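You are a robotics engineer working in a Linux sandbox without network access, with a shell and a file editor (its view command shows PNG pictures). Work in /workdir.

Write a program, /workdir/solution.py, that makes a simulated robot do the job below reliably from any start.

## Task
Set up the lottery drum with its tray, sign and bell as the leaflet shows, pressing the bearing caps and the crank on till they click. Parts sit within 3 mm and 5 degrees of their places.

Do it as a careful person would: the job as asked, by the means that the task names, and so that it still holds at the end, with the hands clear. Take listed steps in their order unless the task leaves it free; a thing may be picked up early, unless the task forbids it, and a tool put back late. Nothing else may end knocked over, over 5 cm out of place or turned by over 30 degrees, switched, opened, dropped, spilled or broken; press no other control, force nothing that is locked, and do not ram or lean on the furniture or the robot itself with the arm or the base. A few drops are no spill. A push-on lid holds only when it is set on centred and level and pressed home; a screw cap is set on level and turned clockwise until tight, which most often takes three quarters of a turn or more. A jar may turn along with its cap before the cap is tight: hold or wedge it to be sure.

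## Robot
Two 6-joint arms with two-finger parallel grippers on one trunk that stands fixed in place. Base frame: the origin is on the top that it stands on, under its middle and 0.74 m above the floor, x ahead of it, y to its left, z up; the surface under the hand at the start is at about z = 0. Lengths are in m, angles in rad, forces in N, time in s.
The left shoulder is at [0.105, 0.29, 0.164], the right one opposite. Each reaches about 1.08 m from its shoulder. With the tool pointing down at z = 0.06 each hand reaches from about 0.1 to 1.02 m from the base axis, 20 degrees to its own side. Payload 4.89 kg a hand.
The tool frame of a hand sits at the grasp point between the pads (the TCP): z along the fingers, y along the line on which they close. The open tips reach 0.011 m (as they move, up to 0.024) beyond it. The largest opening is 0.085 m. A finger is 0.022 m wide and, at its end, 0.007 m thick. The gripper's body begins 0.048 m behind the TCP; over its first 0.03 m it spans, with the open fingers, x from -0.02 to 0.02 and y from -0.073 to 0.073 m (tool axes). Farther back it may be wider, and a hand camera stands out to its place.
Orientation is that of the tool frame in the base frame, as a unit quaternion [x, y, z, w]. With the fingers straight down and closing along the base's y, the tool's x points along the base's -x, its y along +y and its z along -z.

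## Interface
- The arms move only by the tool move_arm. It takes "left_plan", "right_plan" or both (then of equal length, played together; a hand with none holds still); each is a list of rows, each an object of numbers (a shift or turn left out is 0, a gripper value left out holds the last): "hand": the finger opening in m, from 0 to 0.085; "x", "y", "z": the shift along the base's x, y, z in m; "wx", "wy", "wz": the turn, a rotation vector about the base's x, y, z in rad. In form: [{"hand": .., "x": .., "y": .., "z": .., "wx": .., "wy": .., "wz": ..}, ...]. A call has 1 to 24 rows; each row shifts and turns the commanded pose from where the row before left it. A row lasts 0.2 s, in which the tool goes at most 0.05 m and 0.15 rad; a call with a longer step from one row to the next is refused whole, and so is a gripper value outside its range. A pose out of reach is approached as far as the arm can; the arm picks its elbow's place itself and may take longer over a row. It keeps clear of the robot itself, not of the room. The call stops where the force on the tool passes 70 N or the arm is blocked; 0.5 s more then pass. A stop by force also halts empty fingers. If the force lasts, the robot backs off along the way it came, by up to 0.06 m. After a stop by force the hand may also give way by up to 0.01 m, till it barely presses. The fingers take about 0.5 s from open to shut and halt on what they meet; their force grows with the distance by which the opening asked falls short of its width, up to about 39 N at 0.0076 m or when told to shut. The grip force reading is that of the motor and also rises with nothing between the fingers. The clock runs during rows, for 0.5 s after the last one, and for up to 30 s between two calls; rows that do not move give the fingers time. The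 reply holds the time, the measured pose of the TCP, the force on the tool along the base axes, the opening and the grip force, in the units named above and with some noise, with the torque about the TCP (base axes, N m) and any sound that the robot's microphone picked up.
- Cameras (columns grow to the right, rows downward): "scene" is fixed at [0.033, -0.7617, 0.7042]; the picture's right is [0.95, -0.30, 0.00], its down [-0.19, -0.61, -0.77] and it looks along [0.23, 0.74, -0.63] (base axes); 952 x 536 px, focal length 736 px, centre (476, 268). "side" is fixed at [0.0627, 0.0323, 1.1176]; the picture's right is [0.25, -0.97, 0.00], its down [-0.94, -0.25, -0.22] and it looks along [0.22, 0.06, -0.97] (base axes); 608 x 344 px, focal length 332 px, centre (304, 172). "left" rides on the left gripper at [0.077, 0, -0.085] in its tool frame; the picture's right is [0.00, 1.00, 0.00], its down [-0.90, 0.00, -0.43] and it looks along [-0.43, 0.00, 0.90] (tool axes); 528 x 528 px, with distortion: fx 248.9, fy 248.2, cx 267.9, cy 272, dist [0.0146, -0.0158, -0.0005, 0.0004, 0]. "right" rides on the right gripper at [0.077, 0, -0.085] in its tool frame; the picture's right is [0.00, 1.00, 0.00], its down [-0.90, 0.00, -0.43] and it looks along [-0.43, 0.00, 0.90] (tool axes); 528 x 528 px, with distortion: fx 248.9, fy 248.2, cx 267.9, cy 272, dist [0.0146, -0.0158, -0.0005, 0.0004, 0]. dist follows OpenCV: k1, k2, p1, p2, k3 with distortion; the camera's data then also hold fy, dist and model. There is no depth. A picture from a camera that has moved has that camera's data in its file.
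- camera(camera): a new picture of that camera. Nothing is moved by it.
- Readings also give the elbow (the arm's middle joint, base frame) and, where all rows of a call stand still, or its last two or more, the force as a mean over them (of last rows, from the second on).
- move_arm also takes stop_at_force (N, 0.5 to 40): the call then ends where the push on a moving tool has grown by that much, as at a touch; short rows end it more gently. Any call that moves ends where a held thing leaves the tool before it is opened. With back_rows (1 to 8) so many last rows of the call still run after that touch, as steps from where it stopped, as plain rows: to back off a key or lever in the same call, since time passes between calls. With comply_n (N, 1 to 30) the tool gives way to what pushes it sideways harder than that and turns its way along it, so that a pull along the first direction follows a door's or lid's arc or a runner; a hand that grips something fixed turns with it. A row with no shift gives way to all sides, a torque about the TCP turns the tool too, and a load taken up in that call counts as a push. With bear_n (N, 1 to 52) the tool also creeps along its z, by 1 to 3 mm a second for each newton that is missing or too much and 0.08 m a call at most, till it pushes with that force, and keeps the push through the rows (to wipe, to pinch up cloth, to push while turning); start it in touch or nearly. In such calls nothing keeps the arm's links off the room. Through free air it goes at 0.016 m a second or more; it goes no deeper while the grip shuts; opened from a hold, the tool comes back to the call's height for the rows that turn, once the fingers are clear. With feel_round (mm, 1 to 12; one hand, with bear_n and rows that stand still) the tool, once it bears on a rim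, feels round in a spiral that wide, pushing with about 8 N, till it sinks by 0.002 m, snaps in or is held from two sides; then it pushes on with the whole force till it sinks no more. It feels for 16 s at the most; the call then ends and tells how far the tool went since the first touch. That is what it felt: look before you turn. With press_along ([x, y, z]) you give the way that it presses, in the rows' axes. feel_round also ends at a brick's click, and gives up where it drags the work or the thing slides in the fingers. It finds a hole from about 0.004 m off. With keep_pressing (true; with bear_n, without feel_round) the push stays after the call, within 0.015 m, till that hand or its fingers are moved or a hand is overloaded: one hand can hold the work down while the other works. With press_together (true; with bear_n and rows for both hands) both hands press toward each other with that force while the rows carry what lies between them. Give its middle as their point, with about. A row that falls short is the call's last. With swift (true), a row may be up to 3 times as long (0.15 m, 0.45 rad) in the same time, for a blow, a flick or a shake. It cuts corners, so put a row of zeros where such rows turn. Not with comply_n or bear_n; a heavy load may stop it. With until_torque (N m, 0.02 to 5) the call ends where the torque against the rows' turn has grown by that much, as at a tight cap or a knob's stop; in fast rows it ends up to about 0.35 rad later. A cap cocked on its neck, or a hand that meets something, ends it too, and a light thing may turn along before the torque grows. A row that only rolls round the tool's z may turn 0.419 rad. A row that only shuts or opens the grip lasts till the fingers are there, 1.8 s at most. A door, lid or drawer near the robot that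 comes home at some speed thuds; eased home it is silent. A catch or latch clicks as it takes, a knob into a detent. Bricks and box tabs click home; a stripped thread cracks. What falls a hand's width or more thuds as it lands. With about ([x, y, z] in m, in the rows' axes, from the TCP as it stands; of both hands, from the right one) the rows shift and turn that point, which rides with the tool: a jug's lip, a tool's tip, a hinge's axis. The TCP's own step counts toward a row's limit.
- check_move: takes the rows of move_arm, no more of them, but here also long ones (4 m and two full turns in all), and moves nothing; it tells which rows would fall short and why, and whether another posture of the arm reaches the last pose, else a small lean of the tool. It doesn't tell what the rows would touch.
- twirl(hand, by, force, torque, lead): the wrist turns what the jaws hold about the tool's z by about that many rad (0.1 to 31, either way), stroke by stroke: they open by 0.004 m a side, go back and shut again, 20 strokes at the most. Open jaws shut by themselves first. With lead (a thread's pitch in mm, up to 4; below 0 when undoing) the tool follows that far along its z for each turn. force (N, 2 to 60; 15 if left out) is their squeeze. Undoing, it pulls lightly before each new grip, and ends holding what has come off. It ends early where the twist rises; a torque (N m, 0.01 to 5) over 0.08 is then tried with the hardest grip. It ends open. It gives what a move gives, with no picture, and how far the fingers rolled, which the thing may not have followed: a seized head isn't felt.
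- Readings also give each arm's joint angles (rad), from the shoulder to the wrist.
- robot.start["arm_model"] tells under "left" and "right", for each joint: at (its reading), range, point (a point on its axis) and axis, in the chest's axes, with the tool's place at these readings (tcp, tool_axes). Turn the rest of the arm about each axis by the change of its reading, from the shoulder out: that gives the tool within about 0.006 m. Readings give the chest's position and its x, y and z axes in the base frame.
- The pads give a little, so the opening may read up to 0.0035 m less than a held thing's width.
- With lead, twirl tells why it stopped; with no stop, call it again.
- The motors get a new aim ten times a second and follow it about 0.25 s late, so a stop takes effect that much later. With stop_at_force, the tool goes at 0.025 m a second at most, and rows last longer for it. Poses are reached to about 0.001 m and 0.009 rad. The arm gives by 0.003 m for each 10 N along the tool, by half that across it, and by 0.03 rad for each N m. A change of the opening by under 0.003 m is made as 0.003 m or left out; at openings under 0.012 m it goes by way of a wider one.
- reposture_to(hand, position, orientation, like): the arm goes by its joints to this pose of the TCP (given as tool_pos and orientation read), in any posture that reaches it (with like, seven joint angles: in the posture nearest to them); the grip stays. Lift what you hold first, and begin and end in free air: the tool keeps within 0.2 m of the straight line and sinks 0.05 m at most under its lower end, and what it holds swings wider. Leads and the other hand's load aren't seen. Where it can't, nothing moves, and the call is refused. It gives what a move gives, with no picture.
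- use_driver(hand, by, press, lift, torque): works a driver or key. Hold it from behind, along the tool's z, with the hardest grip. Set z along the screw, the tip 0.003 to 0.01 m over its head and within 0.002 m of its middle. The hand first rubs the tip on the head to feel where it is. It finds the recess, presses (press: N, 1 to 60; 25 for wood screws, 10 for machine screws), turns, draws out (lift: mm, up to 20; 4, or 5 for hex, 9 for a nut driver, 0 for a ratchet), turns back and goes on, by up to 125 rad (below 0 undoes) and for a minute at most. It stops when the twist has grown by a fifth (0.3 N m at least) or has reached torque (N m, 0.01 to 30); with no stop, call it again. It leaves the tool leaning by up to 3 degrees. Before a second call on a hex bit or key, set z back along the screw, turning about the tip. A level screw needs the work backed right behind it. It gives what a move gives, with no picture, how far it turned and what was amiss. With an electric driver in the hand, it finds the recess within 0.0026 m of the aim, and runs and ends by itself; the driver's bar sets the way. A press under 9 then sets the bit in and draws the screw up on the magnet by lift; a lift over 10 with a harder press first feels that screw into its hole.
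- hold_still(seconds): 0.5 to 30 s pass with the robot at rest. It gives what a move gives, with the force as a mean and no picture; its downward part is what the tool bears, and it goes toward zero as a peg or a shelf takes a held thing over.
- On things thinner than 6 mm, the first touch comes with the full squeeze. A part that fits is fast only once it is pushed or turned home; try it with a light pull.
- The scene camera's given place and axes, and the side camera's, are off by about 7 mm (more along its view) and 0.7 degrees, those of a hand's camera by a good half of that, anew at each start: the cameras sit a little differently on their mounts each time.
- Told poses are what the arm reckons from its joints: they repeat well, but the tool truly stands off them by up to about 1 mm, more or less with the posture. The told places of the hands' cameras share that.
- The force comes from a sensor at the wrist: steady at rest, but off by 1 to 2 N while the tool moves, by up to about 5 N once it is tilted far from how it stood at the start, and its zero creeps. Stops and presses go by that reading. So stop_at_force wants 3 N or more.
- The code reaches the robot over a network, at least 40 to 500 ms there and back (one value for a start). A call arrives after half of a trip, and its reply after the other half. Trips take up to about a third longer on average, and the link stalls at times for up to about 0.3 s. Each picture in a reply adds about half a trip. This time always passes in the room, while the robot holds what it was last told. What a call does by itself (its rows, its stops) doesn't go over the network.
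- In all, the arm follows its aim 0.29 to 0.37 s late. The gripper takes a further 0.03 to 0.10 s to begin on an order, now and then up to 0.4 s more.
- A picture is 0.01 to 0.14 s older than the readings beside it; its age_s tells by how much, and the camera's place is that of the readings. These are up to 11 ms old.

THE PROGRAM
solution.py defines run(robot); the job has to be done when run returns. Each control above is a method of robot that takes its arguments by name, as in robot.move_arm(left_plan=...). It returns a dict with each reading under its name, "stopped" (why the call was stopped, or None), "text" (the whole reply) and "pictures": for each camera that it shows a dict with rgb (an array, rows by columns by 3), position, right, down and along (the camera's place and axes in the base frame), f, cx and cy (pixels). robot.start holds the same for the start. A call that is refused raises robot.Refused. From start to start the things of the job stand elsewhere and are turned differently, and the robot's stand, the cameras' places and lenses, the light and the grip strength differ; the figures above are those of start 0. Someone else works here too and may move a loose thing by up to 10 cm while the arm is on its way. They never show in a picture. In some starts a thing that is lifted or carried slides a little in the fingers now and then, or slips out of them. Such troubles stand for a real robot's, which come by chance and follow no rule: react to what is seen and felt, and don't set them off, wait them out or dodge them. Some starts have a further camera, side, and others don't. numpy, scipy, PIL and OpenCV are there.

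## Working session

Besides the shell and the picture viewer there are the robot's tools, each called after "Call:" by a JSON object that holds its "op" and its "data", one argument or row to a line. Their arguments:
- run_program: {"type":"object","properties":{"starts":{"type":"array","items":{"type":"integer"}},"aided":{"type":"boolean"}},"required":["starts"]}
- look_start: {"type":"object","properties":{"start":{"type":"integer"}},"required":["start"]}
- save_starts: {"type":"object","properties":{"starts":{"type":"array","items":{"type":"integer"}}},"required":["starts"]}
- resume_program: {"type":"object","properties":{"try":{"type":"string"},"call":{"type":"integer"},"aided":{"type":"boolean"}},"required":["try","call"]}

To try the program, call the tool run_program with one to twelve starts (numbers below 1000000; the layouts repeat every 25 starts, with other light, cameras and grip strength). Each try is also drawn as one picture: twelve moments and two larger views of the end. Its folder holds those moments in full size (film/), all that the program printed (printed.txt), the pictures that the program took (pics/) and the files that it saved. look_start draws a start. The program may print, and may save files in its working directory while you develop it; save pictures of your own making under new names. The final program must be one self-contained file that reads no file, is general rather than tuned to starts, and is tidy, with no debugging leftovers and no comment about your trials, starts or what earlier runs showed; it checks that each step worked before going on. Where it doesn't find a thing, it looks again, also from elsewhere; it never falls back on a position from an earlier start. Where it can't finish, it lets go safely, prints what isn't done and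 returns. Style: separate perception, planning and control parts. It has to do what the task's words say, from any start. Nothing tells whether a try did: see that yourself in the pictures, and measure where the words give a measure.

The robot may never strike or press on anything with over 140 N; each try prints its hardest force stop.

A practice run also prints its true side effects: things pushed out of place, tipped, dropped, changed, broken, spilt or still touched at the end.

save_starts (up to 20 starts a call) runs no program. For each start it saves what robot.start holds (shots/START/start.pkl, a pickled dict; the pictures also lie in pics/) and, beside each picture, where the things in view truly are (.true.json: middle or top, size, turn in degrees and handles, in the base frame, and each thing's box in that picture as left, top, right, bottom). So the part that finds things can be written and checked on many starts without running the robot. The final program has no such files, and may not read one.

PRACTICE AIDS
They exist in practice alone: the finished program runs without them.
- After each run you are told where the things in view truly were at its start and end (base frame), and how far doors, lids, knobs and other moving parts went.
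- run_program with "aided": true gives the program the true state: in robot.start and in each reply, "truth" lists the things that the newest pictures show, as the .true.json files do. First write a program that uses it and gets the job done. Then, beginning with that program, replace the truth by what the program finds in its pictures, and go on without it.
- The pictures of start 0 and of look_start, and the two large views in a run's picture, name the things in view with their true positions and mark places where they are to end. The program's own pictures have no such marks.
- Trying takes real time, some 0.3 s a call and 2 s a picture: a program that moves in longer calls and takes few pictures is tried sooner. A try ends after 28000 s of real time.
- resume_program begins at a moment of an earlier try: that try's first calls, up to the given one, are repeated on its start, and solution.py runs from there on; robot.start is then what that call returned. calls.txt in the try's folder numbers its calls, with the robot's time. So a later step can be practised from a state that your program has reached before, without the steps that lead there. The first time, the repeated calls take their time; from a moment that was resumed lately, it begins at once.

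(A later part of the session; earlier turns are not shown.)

```bash
cd /workdir && grep -v "peck\|crept\|plan_carry None\|looked at\|truth base\|stop_at_force': 6" runs/020_start57/printed.txt | cut -c1-180 | awk '/find cap 1/{p=1} /checkpoint before post 1/{p=0} /checkpoint before tray/{p=1} /checkpoint before drum/{p=0} /checkpoint before cap 2/{p=1} /checkpoint before crank/{p=0} p' | head -150
```

```text
  36   56s find cap 1
  36   56s    search cap 1 13 0.42[ 0.06  0.04 -0.  ] -109deg 0.35[ 0.06  0.05 -0.  ] 158deg 0.34[ 0.23 -0.14  0.  ] 162deg 0.28[ 0.39 -0.12  0.  ] 0deg
  36   56s  _closer cap 1 [ 0.06  0.04 -0.  ] -109deg
  46  102s     search cap 1 2 0.83[ 0.09  0.02 -0.  ] -108deg 0.48[ 0.09  0.02 -0.  ] 53deg 0.36[ 0.08  0.04 -0.  ] 156deg 0.23[ 0.09  0.04 -0.  ] 113deg
  46  102s    closer 0.83 [ 0.09  0.02 -0.  ] -108deg
  46  102s find cap 2
  46  102s    search cap 2 15 0.39[ 0.23 -0.14 -0.  ] 11deg 0.32[ 0.23 -0.14 -0.  ] 170deg 0.29[ 0.06  0.04 -0.  ] 84deg 0.29[ 0.06  0.05 -0.  ] 157deg
  46  102s  _closer cap 2 [ 0.23 -0.14 -0.  ] 11deg
  54  120s     search cap 2 2 0.37[ 0.24 -0.12 -0.  ] 62deg 0.35[ 0.24 -0.13 -0.  ] 96deg 0.33[ 0.23 -0.14 -0.  ] -3deg 0.26[ 0.24 -0.12  0.  ] 36deg
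  54  120s    closer 0.38 [ 0.23 -0.14 -0.  ] -171deg
  59  129s    search cap 2 18 0.31[ 0.06  0.04 -0.  ] 75deg 0.30[0.07 0.04 0.  ] 156deg 0.27[ 0.06  0.04 -0.  ] 133deg 0.26[ 0.07  0.04 -0.  ] 103deg
  65  146s    search cap 2 19 0.47[0.48 0.3  0.  ] -12deg 0.28[ 0.36  0.4  -0.  ] 20deg
  65  146s  _closer cap 2 [0.48 0.3  0.  ] -12deg
  76  177s     search cap 2 2 0.48[0.46 0.31 0.  ] -151deg 0.47[ 0.46  0.3  -0.  ] -12deg 0.37[ 0.46  0.29 -0.  ] 142deg 0.37[ 0.46  0.29 -0.  ] 99deg
  76  177s    closer 0.48 [0.46 0.31 0.  ] -151deg
  79  183s    search cap 2 22 0.45[ 0.09  0.64 -0.  ] -173deg 0.44[ 0.11  0.64 -0.  ] -172deg 0.29[ 0.1   0.64 -0.  ] 67deg 0.27[ 0.28  0.66 -0.  ] -172deg
  79  183s  _closer cap 2 [ 0.09  0.64 -0.  ] -173deg
  87  200s     search cap 2 2 0.31[ 0.11  0.64 -0.  ] -172deg 0.28[ 0.07  0.61 -0.  ] -6deg 0.25[ 0.1   0.61 -0.  ] -174deg 0.25[ 0.04  0.61 -0.  ] 12deg
  87  200s    closer 0.33 [ 0.1   0.64 -0.  ] -172deg
  93  215s    search cap 2 25 0.38[-0.1  -0.34 -0.  ] 97deg 0.33[ 0.06  0.04 -0.  ] 55deg 0.30[0.07 0.04 0.  ] 156deg 0.29[ 0.23 -0.14 -0.  ] 169deg
  93  215s  _closer cap 2 [-0.1  -0.34 -0.  ] 97deg
  93  215s      ! go_over: there is no free way for the right hand
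  93  215s      ! go_over: there is no free way for the right hand
 112  271s     search cap 2 2 0.66[-0.11 -0.3  -0.  ] 99deg 0.64[-0.09 -0.39 -0.  ] 98deg 0.61[-0.1 -0.4 -0. ] -178deg 0.55[-0.12 -0.28 -0.  ] -164deg
 112  271s    closer 0.66 [-0.11 -0.3  -0.  ] 99deg
 115  277s    search cap 2 28 0.50[ 0.26 -0.12 -0.  ] -83deg 0.34[ 0.07  0.04 -0.  ] -85deg 0.33[0.06 0.04 0.  ] 80deg 0.25[ 0.05  0.05 -0.  ] -2deg
 115  277s  _closer cap 2 [ 0.26 -0.12 -0.  ] -83deg
 123  299s     search cap 2 2 0.32[ 0.23 -0.14 -0.  ] 164deg
 123  299s    closer 0.43 [ 0.26 -0.12 -0.  ] -81deg
 126  304s    search cap 2 31 0.48[ 0.7  -0.01 -0.  ] 98deg 0.46[ 0.7 -0.   0. ] 99deg 0.35[ 0.71 -0.1  -0.  ] -82deg 0.33[ 0.72 -0.14 -0.  ] 98deg
 126  304s  _closer cap 2 [ 0.7  -0.01 -0.  ] 98deg
 136  331s     search cap 2 2
 136  331s    closer 0.00 [ 0.7  -0.01 -0.  ] 98deg
 268  576s == checkpoint before tray cpu 91 pics 43
 270  586s pick tray right w50/70 slant 0 cost 1.26
 271  586s   shun right [-0.01 -0.25  1.04] -27deg
 272  586s   shun right [-0.01 -0.25  1.04] -27deg
 273  586s   shun right [-0.01 -0.25  1.04] -27deg
 274  586s   shun right [-0.01 -0.25  1.04] -27deg
 274  586s   ! go_over: there is no free way for the right hand
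 274  586s  ! pick: there is no free way for the right hand
tray: there is no free way for the right hand.
 274  586s pick tray right w50/70 slant 0 cost 1.46
 281  622s    measured tray [ 0.3 -0.8 -0.  -0.   0.   0. ] [0.68 1.  ]
 287  630s    between fingers 0.59
 289  635s seat right [0.21 0.02 0.02] -82deg
 292  639s    slid [0. 0. 0.] w 49.9 truth-model (array([ 0.8, -1.4,  0. ]), 0) 0.3s
 295  648s    slid [0. 0. 0.] w 49.9 truth-model (array([-0.1, -0.9, -0.1]), 0) 0.5s
 295  648s    measured base [ 0.6 -0.4 -0.  -0.   0.  -0.1] [0.52 0.77]
 378  788s   shows tray 0.95 0.96
 378  788s   truth tray [  1.1 -74.6  27. ] yaw 0.2 tilt 0 [0.017, 0.037]
 597 1211s == checkpoint before cap 2 cpu 124 pics 60
 599 1215s pick cap 2 right w37/57 slant 15 cost 1.67
 602 1220s    shows cap 2 0.15 1.0
 602 1220s    search cap 2 1 0.67[-0.18 -0.31  0.02] 124deg 0.59[-0.19 -0.29  0.02] -117deg 0.53[-0.17 -0.42  0.02] 50deg 0.53[-0.16 -0.43  0.02] -13deg
 602 1220s  ! pick: the cap 2 had been moved
cap 2: the cap 2 had been moved.
 602 1220s   plan_carry right w19/39 slant 45 cost 4.62 8.2s
 602 1220s   plan_relay right w19/39 slant 45 cost 4.62 16.0s
 602 1220s pick cap 2 right w19/39 slant 45 cost 4.62
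 608 1254s    measured cap 2 [0. 0. 0. 0. 0. 0.] [0.3 1. ]
 608 1254s  ! pick: the cap 2 is not where it was
cap 2: the cap 2 is not where it was.
 608 1254s find cap 2
 611 1257s    search cap 2 1 0.69[-0.16 -0.28  0.02] -38deg 0.68[-0.18 -0.28  0.02] 22deg 0.65[-0.18 -0.26  0.02] 63deg 0.60[-0.16 -0.34  0.01] -148deg
 611 1257s  _closer cap 2 [-0.16 -0.28  0.02] -38deg
 619 1273s     search cap 2 2 0.57[-0.13 -0.29  0.02] -124deg 0.57[-0.17 -0.26  0.02] -146deg 0.49[-0.15 -0.28  0.  ] 62deg 0.54[-0.19 -0.26  0.02] 83deg
 619 1273s    closer 0.62 [-0.16 -0.28  0.02] -15deg
 619 1273s  _closer cap 2 [-0.18 -0.28  0.02] 22deg
 627 1288s     search cap 2 2 0.45[-0.15 -0.24  0.02] -4deg 0.38[-0.13 -0.26 -0.  ] 33deg 0.44[-0.14 -0.25  0.02] 23deg 0.36[-0.12 -0.33  0.  ] 103deg
 627 1288s    closer 0.45 [-0.15 -0.24  0.02] -4deg
 627 1288s  _closer cap 2 [-0.16 -0.34  0.01] -148deg
 636 1310s     search cap 2 2 0.57[-0.22 -0.32 -0.  ] 154deg 0.48[-0.15 -0.32  0.  ] 60deg 0.53[-0.14 -0.36  0.01] 119deg 0.53[-0.14 -0.31  0.02] 53deg
 636 1310s    closer 0.57 [-0.22 -0.32 -0.  ] 154deg
 639 1318s    search cap 2 8 0.50[-0.14 -0.16  0.01] 22deg 0.44[-0.13 -0.17 -0.  ] 133deg 0.46[-0.14 -0.16  0.02] 146deg 0.40[-0.12 -0.25 -0.  ] 42deg
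 639 1318s  _closer cap 2 [-0.14 -0.16  0.01] 22deg
 647 1341s     search cap 2 2 0.52[-0.19 -0.18  0.01] 143deg 0.45[-0.14 -0.16 -0.  ] 98deg 0.47[-0.18 -0.17  0.02] -134deg 0.45[-0.14 -0.16  0.02] 98deg
 647 1341s    closer 0.52 [-0.19 -0.18  0.01] 143deg
 647 1341s  _closer cap 2 [-0.12 -0.25 -0.  ] 42deg
 655 1358s     search cap 2 2 0.58[-0.11 -0.27 -0.  ] -77deg 0.62[-0.11 -0.26  0.02] -82deg 0.60[-0.1  -0.32  0.02] -1deg 0.59[-0.12 -0.28  0.02] 13deg
 655 1358s    closer 0.62 [-0.11 -0.26  0.02] -82deg
 658 1366s    search cap 2 13 0.64[ 0.26 -0.24  0.02] 21deg 0.45[ 0.23 -0.14 -0.  ] 11deg 0.39[0.16 0.05 0.  ] 99deg 0.42[ 0.22 -0.14  0.02] 163deg
 658 1366s  _closer cap 2 [ 0.26 -0.24  0.02] 21deg
 666 1382s     search cap 2 2 0.33[ 0.23 -0.16  0.02] -99deg 0.28[ 0.26 -0.17  0.02] 52deg 0.23[ 0.24 -0.17  0.02] 52deg 0.23[ 0.23 -0.17  0.02] -145deg
 666 1382s    closer 0.33 [ 0.23 -0.16  0.02] -99deg
 666 1382s  _closer cap 2 [ 0.23 -0.14 -0.  ] 11deg
 674 1399s     search cap 2 2 0.49[ 0.26 -0.11  0.02] 7deg 0.40[ 0.24 -0.13  0.02] -149deg 0.31[ 0.27 -0.11  0.  ] -5deg 0.34[ 0.23 -0.13  0.02] -130deg
 674 1399s    closer 0.49 [ 0.26 -0.11  0.02] 7deg
 674 1399s  _closer cap 2 [0.16 0.05 0.  ] 99deg
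 686 1422s     search cap 2 2 0.36[0.19 0.1  0.04] 115deg 0.35[0.2  0.1  0.04] 46deg 0.33[0.2  0.1  0.04] 96deg 0.32[0.21 0.1  0.04] -32deg
 686 1422s    closer 0.36 [0.19 0.1  0.04] 115deg
 693 1438s    search cap 2 20 0.25[0.2  0.1  0.04] 158deg 0.24[0.2  0.1  0.04] -171deg 0.20[0.2  0.09 0.04] 125deg 0.19[0.08 0.03 0.02] 5deg
 698 1454s    search cap 2 21 0.38[ 0.23 -0.13  0.02] 93deg 0.37[ 0.24 -0.13  0.02] -24deg 0.32[ 0.24 -0.14  0.02] 87deg
 701 1460s    search cap 2 22 0.50[0.41 0.26 0.01] 106deg 0.42[ 0.26 -0.11  0.02] 8deg 0.32[ 0.24 -0.12 -0.  ] 49deg 0.35[ 0.24 -0.12  0.02] 36deg
 704 1470s    search cap 2 23 0.39[ 0.72 -0.13  0.  ] 98deg 0.37[ 0.35 -0.4   0.  ] 97deg 0.36[ 0.34 -0.39 -0.  ] 5deg 0.34[ 0.71 -0.1  -0.  ] 99deg
 710 1487s    search cap 2 24
 717 1514s    search cap 2 25 0.37[0.09 0.64 0.  ] 7deg 0.33[0.2  0.65 0.  ] -173deg 0.37[0.09 0.64 0.02] 8deg 0.37[0.09 0.65 0.01] 8deg
 720 1521s    search cap 2 26 0.33[ 0.6   0.58 -0.  ] 95deg 0.34[0.59 0.6  0.01] 98deg 0.32[0.6  0.58 0.02] 94deg 0.32[0.59 0.59 0.02] 138deg
 720 1521s   plan_carry right w37/57 slant 45 cost 3.14 15.4s
 720 1521s   plan_relay right w37/57 slant 45 cost 3.14 39.3s
 723 1559s pick cap 2 right w37/57 slant 45 cost 3.14
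 726 1565s    shows cap 2 0.11 1.0
 726 1565s    search cap 2 1 0.46[-0.17 -0.39  0.02] 50deg 0.40[-0.16 -0.39  0.02] 52deg 0.40[-0.15 -0.38  0.02] 23deg 0.21[-0.17 -0.28  0.  ] 87deg
 729 1575s    measured cap 2 [0. 0. 0. 0. 0. 0.] [0. 1.]
 729 1575s  ! pick: the cap 2 is not where it was
cap 2: the cap 2 is not where it was.
 729 1575s find cap 2
 732 1579s    search cap 2 1 0.59[-0.14 -0.26  0.02] -166deg 0.58[-0.11 -0.41  0.01] 2deg 0.51[-0.11 -0.42  0.  ] 150deg 0.57[-0.13 -0.39  0.02] 40deg
 732 1579s  _closer cap 2 [-0.14 -0.26  0.02] -166deg
 740 1596s     search cap 2 2 0.47[-0.15 -0.31  0.  ] 125deg 0.47[-0.13 -0.28  0.  ] 95deg 0.47[-0.15 -0.31  0.02] -54deg 0.47[-0.13 -0.28  0.02] 95deg
 740 1596s    closer 0.47 [-0.15 -0.31  0.  ] 125deg
 740 1596s  _closer cap 2 [-0.11 -0.41  0.01] 2deg
 748 1613s     search cap 2 2 0.48[-0.09 -0.46  0.  ] 104deg 0.53[-0.09 -0.49  0.02] 45deg 0.46[-0.09 -0.48 -0.  ] 17deg 0.50[-0.1  -0.48  0.02] 37deg
 748 1613s    closer 0.53 [-0.09 -0.49  0.02] 45deg
 748 1613s  _closer cap 2 [-0.13 -0.39  0.02] 40deg
 756 1629s     search cap 2 2 0.56[-0.13 -0.38  0.  ] 46deg 0.57[-0.14 -0.41  0.02] 42deg 0.56[-0.12 -0.38  0.02] 53deg 0.47[-0.13 -0.42 -0.  ] 47deg
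 756 1629s    closer 0.57 [-0.14 -0.41  0.02] 42deg
 759 1636s    search cap 2 8 0.45[-0.11 -0.36 -0.  ] 3deg 0.45[-0.1  -0.39 -0.  ] 31deg 0.50[-0.1  -0.46  0.01] 97deg 0.50[-0.11 -0.37  0.01] -169deg
 759 1636s  _closer cap 2 [-0.11 -0.36 -0.  ] 3deg
 767 1655s     search cap 2 2 0.53[-0.11 -0.33  0.  ] -176deg 0.49[-0.1  -0.42 -0.  ] 14deg 0.49[-0.11 -0.35  0.  ] 122deg 0.49[-0.11 -0.33 -0.  ] 24deg
 767 1655s    closer 0.55 [-0.12 -0.36 -0.  ] 175deg
 767 1655s  _closer cap 2 [-0.1  -0.39 -0.  ] 31deg
 775 1673s     search cap 2 2 0.50[-0.11 -0.33 -0.  ] -120deg 0.53[-0.1  -0.45  0.02] 23deg 0.52[-0.1  -0.43  0.01] 33deg 0.48[-0.11 -0.33  0.02] 74deg
 775 1673s    closer 0.54 [-0.1  -0.39  0.  ] -153deg
 775 1673s  _closer cap 2 [-0.1  -0.46  0.01] 97deg
 784 1695s     search cap 2 2 0.32[-0.11 -0.53  0.02] 26deg 0.24[-0.15 -0.47  0.  ] 132deg 0.29[-0.12 -0.53  0.02] 65deg 0.23[-0.11 -0.5  -0.  ] 12deg
 784 1695s    closer 0.32 [-0.11 -0.53  0.02] 26deg
 787 1704s    search cap 2 15 0.52[ 0.25 -0.14  0.01] -173deg 0.45[ 0.16  0.06 -0.  ] -94deg 0.46[ 0.22 -0.14  0.02] 100deg 0.43[0.16 0.06 0.02] 86deg
 787 1704s  _closer cap 2 [ 0.25 -0.14  0.01] -173deg
 795 1722s     search cap 2 2 0.38[ 0.23 -0.14  0.02] -141deg 0.29[ 0.24 -0.12 -0.  ] 52deg 0.35[ 0.23 -0.13  0.02] 143deg 0.30[ 0.28 -0.11  0.02] 6deg
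 795 1722s    closer 0.39 [ 0.25 -0.14  0.01] -158deg
 795 1722s  _closer cap 2 [ 0.16  0.06 -0.  ] -94deg
 803 1741s     search cap 2 2 0.15[0.15 0.1  0.02] 98deg
 803 1741s    closer 0.15 [0.15 0.1  0.02] 98deg
 806 1746s    search cap 2 20 0.45[ 0.25 -0.11  0.02] 7deg 0.32[0.4  0.04 0.02] 124deg 0.31[ 0.23 -0.13  0.02] -131deg 0.29[ 0.23 -0.13  0.02] 80deg
 808 1754s     ! go_over: there is no free way for the right hand
 808 1754s     ! go_over: there is no free way for the right hand
 808 1754s     ! go_over: there is no free way for the right hand
 814 1767s    search cap 2 21 0.34[0.06 0.03 0.02] 35deg 0.24[0.06 0.04 0.01] 176deg 0.16[ 0.07  0.02 -0.  ] 38deg 0.20[0.05 0.03 0.01] 52deg
 819 1780s    search cap 2 22 0.30[ 0.27 -0.11 -0.  ] -5deg
 822 1790s    search cap 2 23 0.51[0.71 0.01 0.01] -45deg 0.45[ 0.71 -0.01  0.02] 141deg 0.36[ 0.71 -0.13 -0.  ] 75deg 0.36[ 0.33 -0.38  0.01] 6deg
 825 1800s    search cap 2 24 0.72[ 0.32  0.48 -0.  ] -78deg 0.71[0.32 0.48 0.02] 102deg 0.64[0.31 0.48 0.01] 99deg
 827 1812s pick cap 2 left w37/57 slant 15 cost 1.40
 830 1818s    shows rack 0.49 0.79
 833 1826s    measured cap 2 [-1.1 -1.8  0.  -0.  -0.  -0.8] [0.47 1.  ]
 839 1834s    between fingers 0.66
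 843 1840s seat left [ 0.32 -0.01  0.13] -172deg
 846 1846s    slid [-1.8  0.   6.3] w 36.7 truth-model (array([-0.4, -1. ,  1. ]), 1) 0.1s
 848 1849s    slid [-1.9  0.   6.7] w 36.7 truth-model (array([-0.6, -0.9,  1.1]), 1) 0.3s
 848 1849s    measured base [-0.9 -0.3  0.   0.   0.  -0.1] [0.74 0.46]
```

```bash
cd /workdir && ls && wc -l src/*.py && cat src/a_geometry.py src/b_parts.py
```

```text
build.py
exp
pics
runs
shots
solution.py
src
src_bak1
src_bak2
src_bak3
src_bak4
src_bak5
start0
tmp
   230 src/a_geometry.py
   127 src/b_parts.py
   105 src/c_robot.py
   478 src/d_perception.py
   409 src/e_planning.py
   295 src/f_control.py
   201 src/g_lookout.py
   236 src/h_fitter.py
   187 src/i_job.py
  2268 total
"""Sets up the lottery drum: posts, tray, drum, bearing caps, crank, sign, bell.

The file has five parts: geometry and the parts' shapes, perception, planning,
control, and the job itself.  Lengths are in metres, poses are 4x4 matrices.
"""
import contextlib
import functools
import itertools
import re
from collections import namedtuple

import cv2
import numpy as np
from scipy.spatial import ConvexHull
from scipy.spatial.transform import Rotation

# =============================================================================
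# Geometry
# =============================================================================

MM = 0.001
DEG = np.pi / 180
X, Y, Z = np.eye(3)


def first(entry):
    """What a score or cost with its subject is sorted by."""
    return entry[0]


def unit(v):
    v = np.asarray(v, float)
    return v / np.maximum(np.linalg.norm(v, axis=-1, keepdims=True), 1e-12)


def frame(rotation=None, origin=(0, 0, 0)):
    pose = np.eye(4)
    if rotation is not None:
        pose[:3, :3] = rotation
    pose[:3, 3] = origin
    return pose


def shift(x=0.0, y=0.0, z=0.0):
    return frame(None, (x, y, z))


def turn(vector, about=(0, 0, 0)):
    """The pose that turns by a rotation vector about a point."""
    rotation = cv2.Rodrigues(np.asarray(vector, float))[0]
    return frame(rotation, about - rotation @ np.asarray(about, float))


def twist(six):
    """The pose of a shift (first three numbers) and a turn (last three)."""
    return shift(*six[:3]) @ turn(six[3:])


def inverse(pose):
    return frame(pose[:3, :3].T, -pose[:3, :3].T @ pose[:3, 3])


def place(pose, points):
    return np.asarray(points, float) @ pose[:3, :3].T + pose[:3, 3]


def rotation_between(start, end):
    """The rotation vector, in the outer axes, from one pose to another."""
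    return Rotation.from_matrix(end[:3, :3] @ start[:3, :3].T).as_rotvec()


def gap(one, other):
    """Distance and angle between two poses."""
    return np.linalg.norm(one[:3, 3] - other[:3, 3]), np.linalg.norm(rotation_between(one, other))


def heading(pose):
    return np.arctan2(pose[1, 0], pose[0, 0])


def slant(pose):
    """How far a pose's z axis is from pointing straight down."""
    return np.arccos(np.clip(-pose[2, 2], -1, 1))


def wrap(angle):
    return (angle + np.pi) % (2 * np.pi) - np.pi


class Solid:
    """A convex body of one colour: its corners, face planes and edges."""

    def __init__(self, corners, colour=None):
        self.corners = np.asarray(corners, float)
        self.colour = colour
        hull = ConvexHull(self.corners)
        planes = hull.equations
        _, distinct = np.unique(np.round(planes, 5) + 0.0, axis=0, return_index=True)
        self.normals, self.offsets = planes[distinct, :3], planes[distinct, 3]
        self.triangles = self.corners[hull.simplices]
        self.triangle_normals = planes[:, :3]
        self.edges = []
        for i, neighbours in enumerate(hull.neighbors):
            for k, j in enumerate(neighbours):
                if i < j and planes[i, :3] @ planes[j, :3] < 0.9999:
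                    a, b = self.corners[np.delete(hull.simplices[i], k)]
                    self.edges.append((a, b, planes[i, :3], planes[j, :3]))

    def distance(self, points):
        """Signed distance to the nearest face plane; never more than the true distance."""
        return (points @ self.normals.T + self.offsets).max(axis=-1)

    def crossed(self, points, eye):
        """Which of the sight lines from the points to the eye pass through the body."""
        at_point = points @ self.normals.T + self.offsets + 0.15 * MM
        at_eye = self.normals @ eye + self.offsets + 0.15 * MM
        slope = at_point - at_eye
        share = at_point / np.where(np.abs(slope) < 1e-12, 1e-12, slope)
        enters = np.where(slope >= 0, share, 0.0).max(axis=1)
        leaves = np.where(slope < 0, share, 1.0).min(axis=1)
        return np.maximum(enters, 0.0) < np.minimum(leaves, 1.0)


def box(xs, ys, zs, colour=None):
    """A box from its ranges in millimetres."""
    return Solid(np.array(list(itertools.product(xs, ys, zs)), float) * MM, colour)


def plate(outline, thickness, colour):
    """A flat piece in the x-z plane from its outline in millimetres."""
    return Solid(np.array([(x, y, z) for x, z in outline for y in (-thickness / 2, thickness / 2)]) * MM, colour)


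def turned(profile, colour, axis=2, centre=(0, 0, 0), sides=24):
    """A body of revolution from (place along the axis, radius) pairs in millimetres."""
    angles = (np.arange(sides) + 0.5) * 2 * np.pi / sides
    corners = np.array([(r * np.cos(a), r * np.sin(a), h) for h, r in profile for a in angles])
    return Solid((np.roll(corners, axis + 1, axis=1) + centre) * MM, colour)


def outline(points, normal):
    """The edges of a closed line, in millimetres, drawn on or cut into a face."""
    points = np.asarray(points, float) * MM
    return [(a, b, normal, normal) for a, b in zip(points, np.roll(points, -1, axis=0))]


def rectangle(x, y, width, depth, z):
    return outline([(x + i * width / 2, y + j * depth / 2, z) for i, j in ((-1, -1), (1, -1), (1, 1), (-1, 1))], Z)


class Shape:
    """A rigid thing made of solids, with sample points on its edges and its surface."""

    def __init__(self, solids, lines=(), spacing=2.5 * MM):
        self.solids, self.lines = solids, lines
        self.corners = np.vstack([solid.corners for solid in solids])
        self.low, self.high = self.corners.min(axis=0), self.corners.max(axis=0)
        self.centre = (self.low + self.high) / 2
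        self.radius = np.linalg.norm(self.corners - self.centre, axis=1).max()
        self._sample_edges(spacing)
        self._sample_surface(spacing)
        points = np.vstack([self.corners, self.edge_points, self.skin] + [solid.corners.mean(axis=0) for solid in solids])
        self.probes = points[np.unique(np.round(points / (6 * MM)), axis=0, return_index=True)[1]]

    def _buried(self, points, owner, depth):
        others = [solid.distance(points) < -depth for solid in self.solids if solid is not owner]
        return np.any(others, axis=0) if others else np.zeros(len(points), bool)

    def _sample_edges(self, spacing):
        rows, self.edge_colours = [], []
        sources = [(solid, edge) for solid in self.solids for edge in solid.edges]
        for solid, (a, b, left, right) in sources + [(None, line) for line in self.lines]:
            length = np.linalg.norm(b - a)
            if length < 0.4 * spacing:
                continue
            count = max(1, int(length / spacing))
            points = a + (np.arange(count)[:, None] + 0.5) / count * (b - a)
            rounded = solid is not None and left @ right > np.cos(35 * DEG)
            if solid is not None:
                points = points[~self._buried(points, solid, -0.01 * MM)]
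            rows += [np.r_[point, unit(b - a), left, right, rounded] for point in points]
            self.edge_colours += [solid.colour if solid else ""] * len(points)
        rows = np.array(rows)
        self.edge_points, self.edge_ways = rows[:, 0:3], rows[:, 3:6]
        self.edge_faces, self.edge_rounded = (rows[:, 6:9], rows[:, 9:12]), rows[:, 12] > 0
        self.edge_colours = np.array(self.edge_colours)

    def _sample_surface(self, spacing):
        random = np.random.default_rng(0)
        points, normals, colours = [], [], []
        for solid in self.solids:
            a, b, c = solid.triangles.transpose(1, 0, 2)
            areas = np.linalg.norm(np.cross(b - a, c - a), axis=1) / 2
            count = int(areas.sum() / (1.6 * spacing) ** 2) + 4
            picks = np.searchsorted(np.cumsum(areas), (np.arange(count) + 0.5) / count * areas.sum())
            found = np.einsum("nk,nkd->nd", random.dirichlet(np.ones(3), count), solid.triangles[picks])
            keep = ~self._buried(found, solid, -0.01 * MM)
            points.append(found[keep])
            normals.append(solid.triangle_normals[picks][keep])
            colours += [solid.colour] * int(keep.sum())
        self.skin, self.skin_normals, self.skin_colours = np.vstack(points), np.vstack(normals), np.array(colours)

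    def distance(self, points):
        return np.min([solid.distance(points) for solid in self.solids], axis=0)

    def within(self, points, reach):
        """Which points lie within reach of the bounding box."""
        return np.all((points > self.low - reach) & (points < self.high + reach), axis=-1)

    def hides(self, points, eye):
        """Which points the shape hides from an eye; a solid that holds the eye hides nothing."""
        sights = unit(points - eye)
        aside = np.linalg.norm(np.cross(sights, self.centre - eye), axis=1)
        near, hidden = np.flatnonzero(aside < self.radius), np.zeros(len(points), bool)
        for solid in self.solids if len(near) else []:
            if solid.distance(eye) > 6 * MM:
                hidden[near] |= solid.crossed(points[near], eye)
        return hidden


def joined(*pieces):
    """One shape out of several, each given with its pose."""
    solids = [Solid(place(pose, solid.corners), solid.colour) for shape, pose in pieces for solid in shape.solids]
    lines = [(*place(pose, line[:2]), *(line[2:] @ pose[:3, :3].T)) for shape, pose in pieces for line in shape.lines]
    return Shape(solids, lines, spacing=4 * MM)


def room_among(points, bodies):
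    """How far each point is from the nearest of some things, given as shapes and poses; at most a metre."""
    return np.min([np.ones(len(points))] + [shape.distance(place(inverse(pose), points)) for shape, pose in bodies], axis=0)

# =============================================================================
# The kit: shapes in millimetres.  The base's x runs along the axle to the crank.
# =============================================================================

BASE_TOP = 22.0
POST_X, AXLE_Y, AXLE_Z = 39.0, 35.0, 117.0
POST_HEIGHT = 116.0
SIGN_AT, TRAY_AT, BELL_AT = (-88.0, 40.0), (0.0, -74.0), (-85.0, -68.0)
RACK_TOP, RACK_PITCH = 24.0, 55.0
CRANK_THROW = 46.0


def _octagon(apothem, x):
    radius = apothem / np.cos(22.5 * DEG)
    return [(x, radius * np.cos(a), radius * np.sin(a)) for a in (22.5 + 45 * np.arange(8)) * DEG]


def _on_leaflet(corners, colour, proud=0.2):
    """A patch of print, given along and up the leaning sheet."""
    sheet = shift(-96.5 * MM, 0, 2 * MM) @ turn(30 * DEG * Y)
    return Solid(place(sheet, np.array([(x, -u, v) for u, v in corners for x in (-proud, 3.0)]) * MM), colour)


BASE = Shape(
    [box((-125, 125), (-110, 110), (0, BASE_TOP), "brown"),
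     turned([(BASE_TOP, 17.5), (29.5, 16), (31, 14)], "black", centre=(*BELL_AT, 0))],
    rectangle(-POST_X, AXLE_Y, 13, 41, BASE_TOP) + rectangle(POST_X, AXLE_Y, 13, 41, BASE_TOP)
    + rectangle(*SIGN_AT, 51, 7, BASE_TOP) + rectangle(*TRAY_AT, 72, 52, BASE_TOP), spacing=4 * MM)
POST = Shape(
    [plate([(-34, 0), (34, 0), (15, 91), (-15, 91)], 12, "wood"),
     plate([(-20, -16), (20, -16), (20, 0), (-20, 0)], 12, "wood")]
    + [plate([(5.5 * s, 91), (15 * s, 91), (15 * s, 114.5), (13.5 * s, POST_HEIGHT), (7.5 * s, POST_HEIGHT),
              (5.5 * s, 113)], 12, "wood") for s in (-1, 1)])
SIGN = Shape(
    [plate([(-25, -14), (25, -14), (25, 81), (20, 86), (-20, 86), (-25, 81)], 6, "card")],
    [edge for s in (-1, 1) for edge in outline([(-22, 3 * s, 5), (22, 3 * s, 5), (22, 3 * s, 79), (-22, 3 * s, 79)], s * Y)])
RACK = Shape([box((-42.5, 42.5), (-80, 80), (0, RACK_TOP), "rack")], spacing=4 * MM)
RACK_PLACES = {"post 1": shift(0, -RACK_PITCH * MM, RACK_TOP * MM), "post 2": shift(0, 0, RACK_TOP * MM),
               "sign": shift(0, RACK_PITCH * MM, RACK_TOP * MM)}
FULL_RACK = joined((RACK, np.eye(4)), *zip((POST, POST, SIGN), RACK_PLACES.values()))
TRAY = Shape(
    [Solid(np.array([(i * x, j * y, z) for x, y in ((34.8, 22), (32, 24.8)) for i in (-1, 1) for j in (-1, 1)
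                     for z in (0.5, 19.6)]) * MM, "red")], rectangle(0, 0, 64.5, 44.5, 19.6))
DRUM = Shape(
    [Solid(np.array(_octagon(69.3, -27) + _octagon(69.3, 27)) * MM, "wood"),
     Solid(np.array(_octagon(63.5, -27.1) + _octagon(63.5, 27.1)) * MM, "red"),
     box((-18, 18), (-20, 20), (60, 69.5), "gold"),
     turned([(-32, 9), (32, 9)], "gold", axis=0),
     turned([(-48, 5), (64.5, 5), (66, 3.7)], "steel", axis=0)], spacing=3.5 * MM)
CAP = Shape([box((-18.5, 18.5), (-9.5, 9.5), (0, 22), "black")], spacing=2 * MM)
CRANK = Shape(
    [turned([(0, 11), (24, 11)], "black", axis=0),
     box((18, 24), (-6.5, 6.5), (-CRANK_THROW - 6, 0), "black"),
     turned([(24, 8), (28, 11), (53, 11), (56, 9.3)], "red", axis=0, centre=(0, 0, -CRANK_THROW))], spacing=2 * MM)
BELL = Shape(
    [turned([(0, 24.5), (2, 24), (10, 20)], "gold"),
     turned([(10, 20), (34, 16.8), (39, 13.5), (42, 7)], "gold"),
     turned([(42, 5), (78, 8.3), (88, 8.3), (93, 7), (96, 4.8)], "handle")])
LEAFLET = Shape(
    [_on_leaflet([(-210, 0), (210, 0), (210, 303), (-210, 303)], "white", 0.0),
     _on_leaflet([(-198, 216), (-141, 194), (-106, 221), (-163, 243)], "brown"),
     _on_leaflet([(-146, 35), (-90, 13), (-56, 42), (-112, 50)], "brown"),
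     _on_leaflet([(63, 13), (91, 13), (91, 81), (63, 81)], "brown"),
     _on_leaflet([(113, 13), (141, 13), (141, 81), (113, 81)], "brown"),
     _on_leaflet([(29, 226), (56, 214), (72, 233), (42, 243)], "red")], spacing=8 * MM)
# The table to the right of the kit, seen from the leaflet: other work lies there, and the hands keep off it.
NEXT_PLACE = Shape([box((-450, -130), (-900, -385), (0, 32)), box((-110, 100), (-900, -500), (0, 270))], spacing=40 * MM)


# A grip: the point between the pads, the line on which they close, the width there (mm), how far the
# fingertips may go beyond the point (mm, best first), and what the grip costs compared with the best one.
Grip = namedtuple("Grip", "point axis width depths cost")
# A kind of part: its shape, its grips, the turns that leave it looking the same, and the poses it can rest in.
Kind = namedtuple("Kind", "shape grips twins rests")


def _resting(shape, *turns):
    """The poses of a shape lying on z = 0, middle over the origin, after each of some turns."""
    poses = [turn(np.array(vector) * DEG) for vector in turns]
    return [shift(*-place(pose, shape.centre)[:2], -place(pose, shape.corners)[:, 2].min()) @ pose for pose in poses]


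SAME, HALF_TURN = np.eye(4), turn(np.pi * Z)
KINDS = {
    "base": Kind(BASE, [], [SAME], [SAME]),
    "leaflet": Kind(LEAFLET, [], [SAME], [SAME]),
    "rack": Kind(RACK, [], [SAME, HALF_TURN], [SAME]),
    "post": Kind(POST, [Grip((0, 0, 94), Y, 12, (20,), 0), Grip((0, 0, 100), X, 30, (8, 4, 1), 0.5)],
                 [SAME, HALF_TURN], _resting(POST, (90, 0, 0))),
    "sign": Kind(SIGN, [Grip((0, 0, 64), Y, 6, (18,), 0), Grip((0, 0, 66), X, 50, (10, 2, -3, -6), 0.5)],
                 [SAME, HALF_TURN], _resting(SIGN, (90, 0, 0))),
    "tray": Kind(TRAY, [Grip((0, 0, 13), axis, width, depths, cost + extra) for axis, width, cost in ((Y, 50, 0), (X, 70, 0.4))
                        for depths, extra in (((6,), 0), ((3, 0), 0.8))],
                 [SAME, HALF_TURN], _resting(TRAY, (0, 0, 0), (180, 0, 0), (90, 0, 0), (0, 90, 0))),
    "drum": Kind(DRUM, [Grip((0, 0, 0), X, 54, (-31, -38), 0)],
                 [SAME], _resting(DRUM, *[(45 * k, 0, 0) for k in range(8)])),
    "cap": Kind(CAP, [Grip((0, y, 13), X, 37, (7, 3), abs(y) / 20) for y in (0, -4, 4)] + [Grip((0, 0, 13), Y, 19, (7, 3), 1)],
                [SAME, HALF_TURN], _resting(CAP, (0, 0, 0), (90, 0, 0), (180, 0, 0), (0, 90, 0))),
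    "crank": Kind(CRANK, [Grip((41, 0, -CRANK_THROW), Z, 22, (7, 4, 2), 0)],
                  [SAME], _resting(CRANK, (-90, 0, 0), (90, 0, 0))),
    "bell": Kind(BELL, [Grip((0, 0, 78), np.array([np.cos(a), np.sin(a), 0]), 16, (16, 6, 0), 0) for a in np.arange(6) * 30 * DEG],
                 [turn(a * Z) for a in np.arange(4) * 90 * DEG], _resting(BELL, (0, 0, 0), (101.5, 0, 0))),
}


def _seat(x, y, z, quarter_turns=0):
    return shift(x * MM, y * MM, z * MM) @ turn(quarter_turns * 90 * DEG * Z)


# The leaflet's steps in order: each part's place on the base, over what length it slides in, and from which side.
Step = namedtuple("Step", "seat entry side", defaults=[Z])
STEPS = {
    "post 1": Step(_seat(-POST_X, AXLE_Y, BASE_TOP, 1), 16 * MM),
    "post 2": Step(_seat(POST_X, AXLE_Y, BASE_TOP, 1), 16 * MM),
    "tray": Step(_seat(*TRAY_AT, BASE_TOP - 5), 5 * MM),
    "drum": Step(_seat(0, AXLE_Y, AXLE_Z), 29 * MM),
    "cap 1": Step(_seat(-POST_X, AXLE_Y, 128, 1), 10 * MM),
    "cap 2": Step(_seat(POST_X, AXLE_Y, 128, 1), 10 * MM),
    "crank": Step(_seat(52, AXLE_Y, AXLE_Z), 14 * MM, X),
    "sign": Step(_seat(*SIGN_AT, BASE_TOP), 14 * MM),
    "bell": Step(_seat(*BELL_AT, BASE_TOP), 9 * MM),
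}


def kind_of(name):
    return KINDS[name.split()[0]]
```

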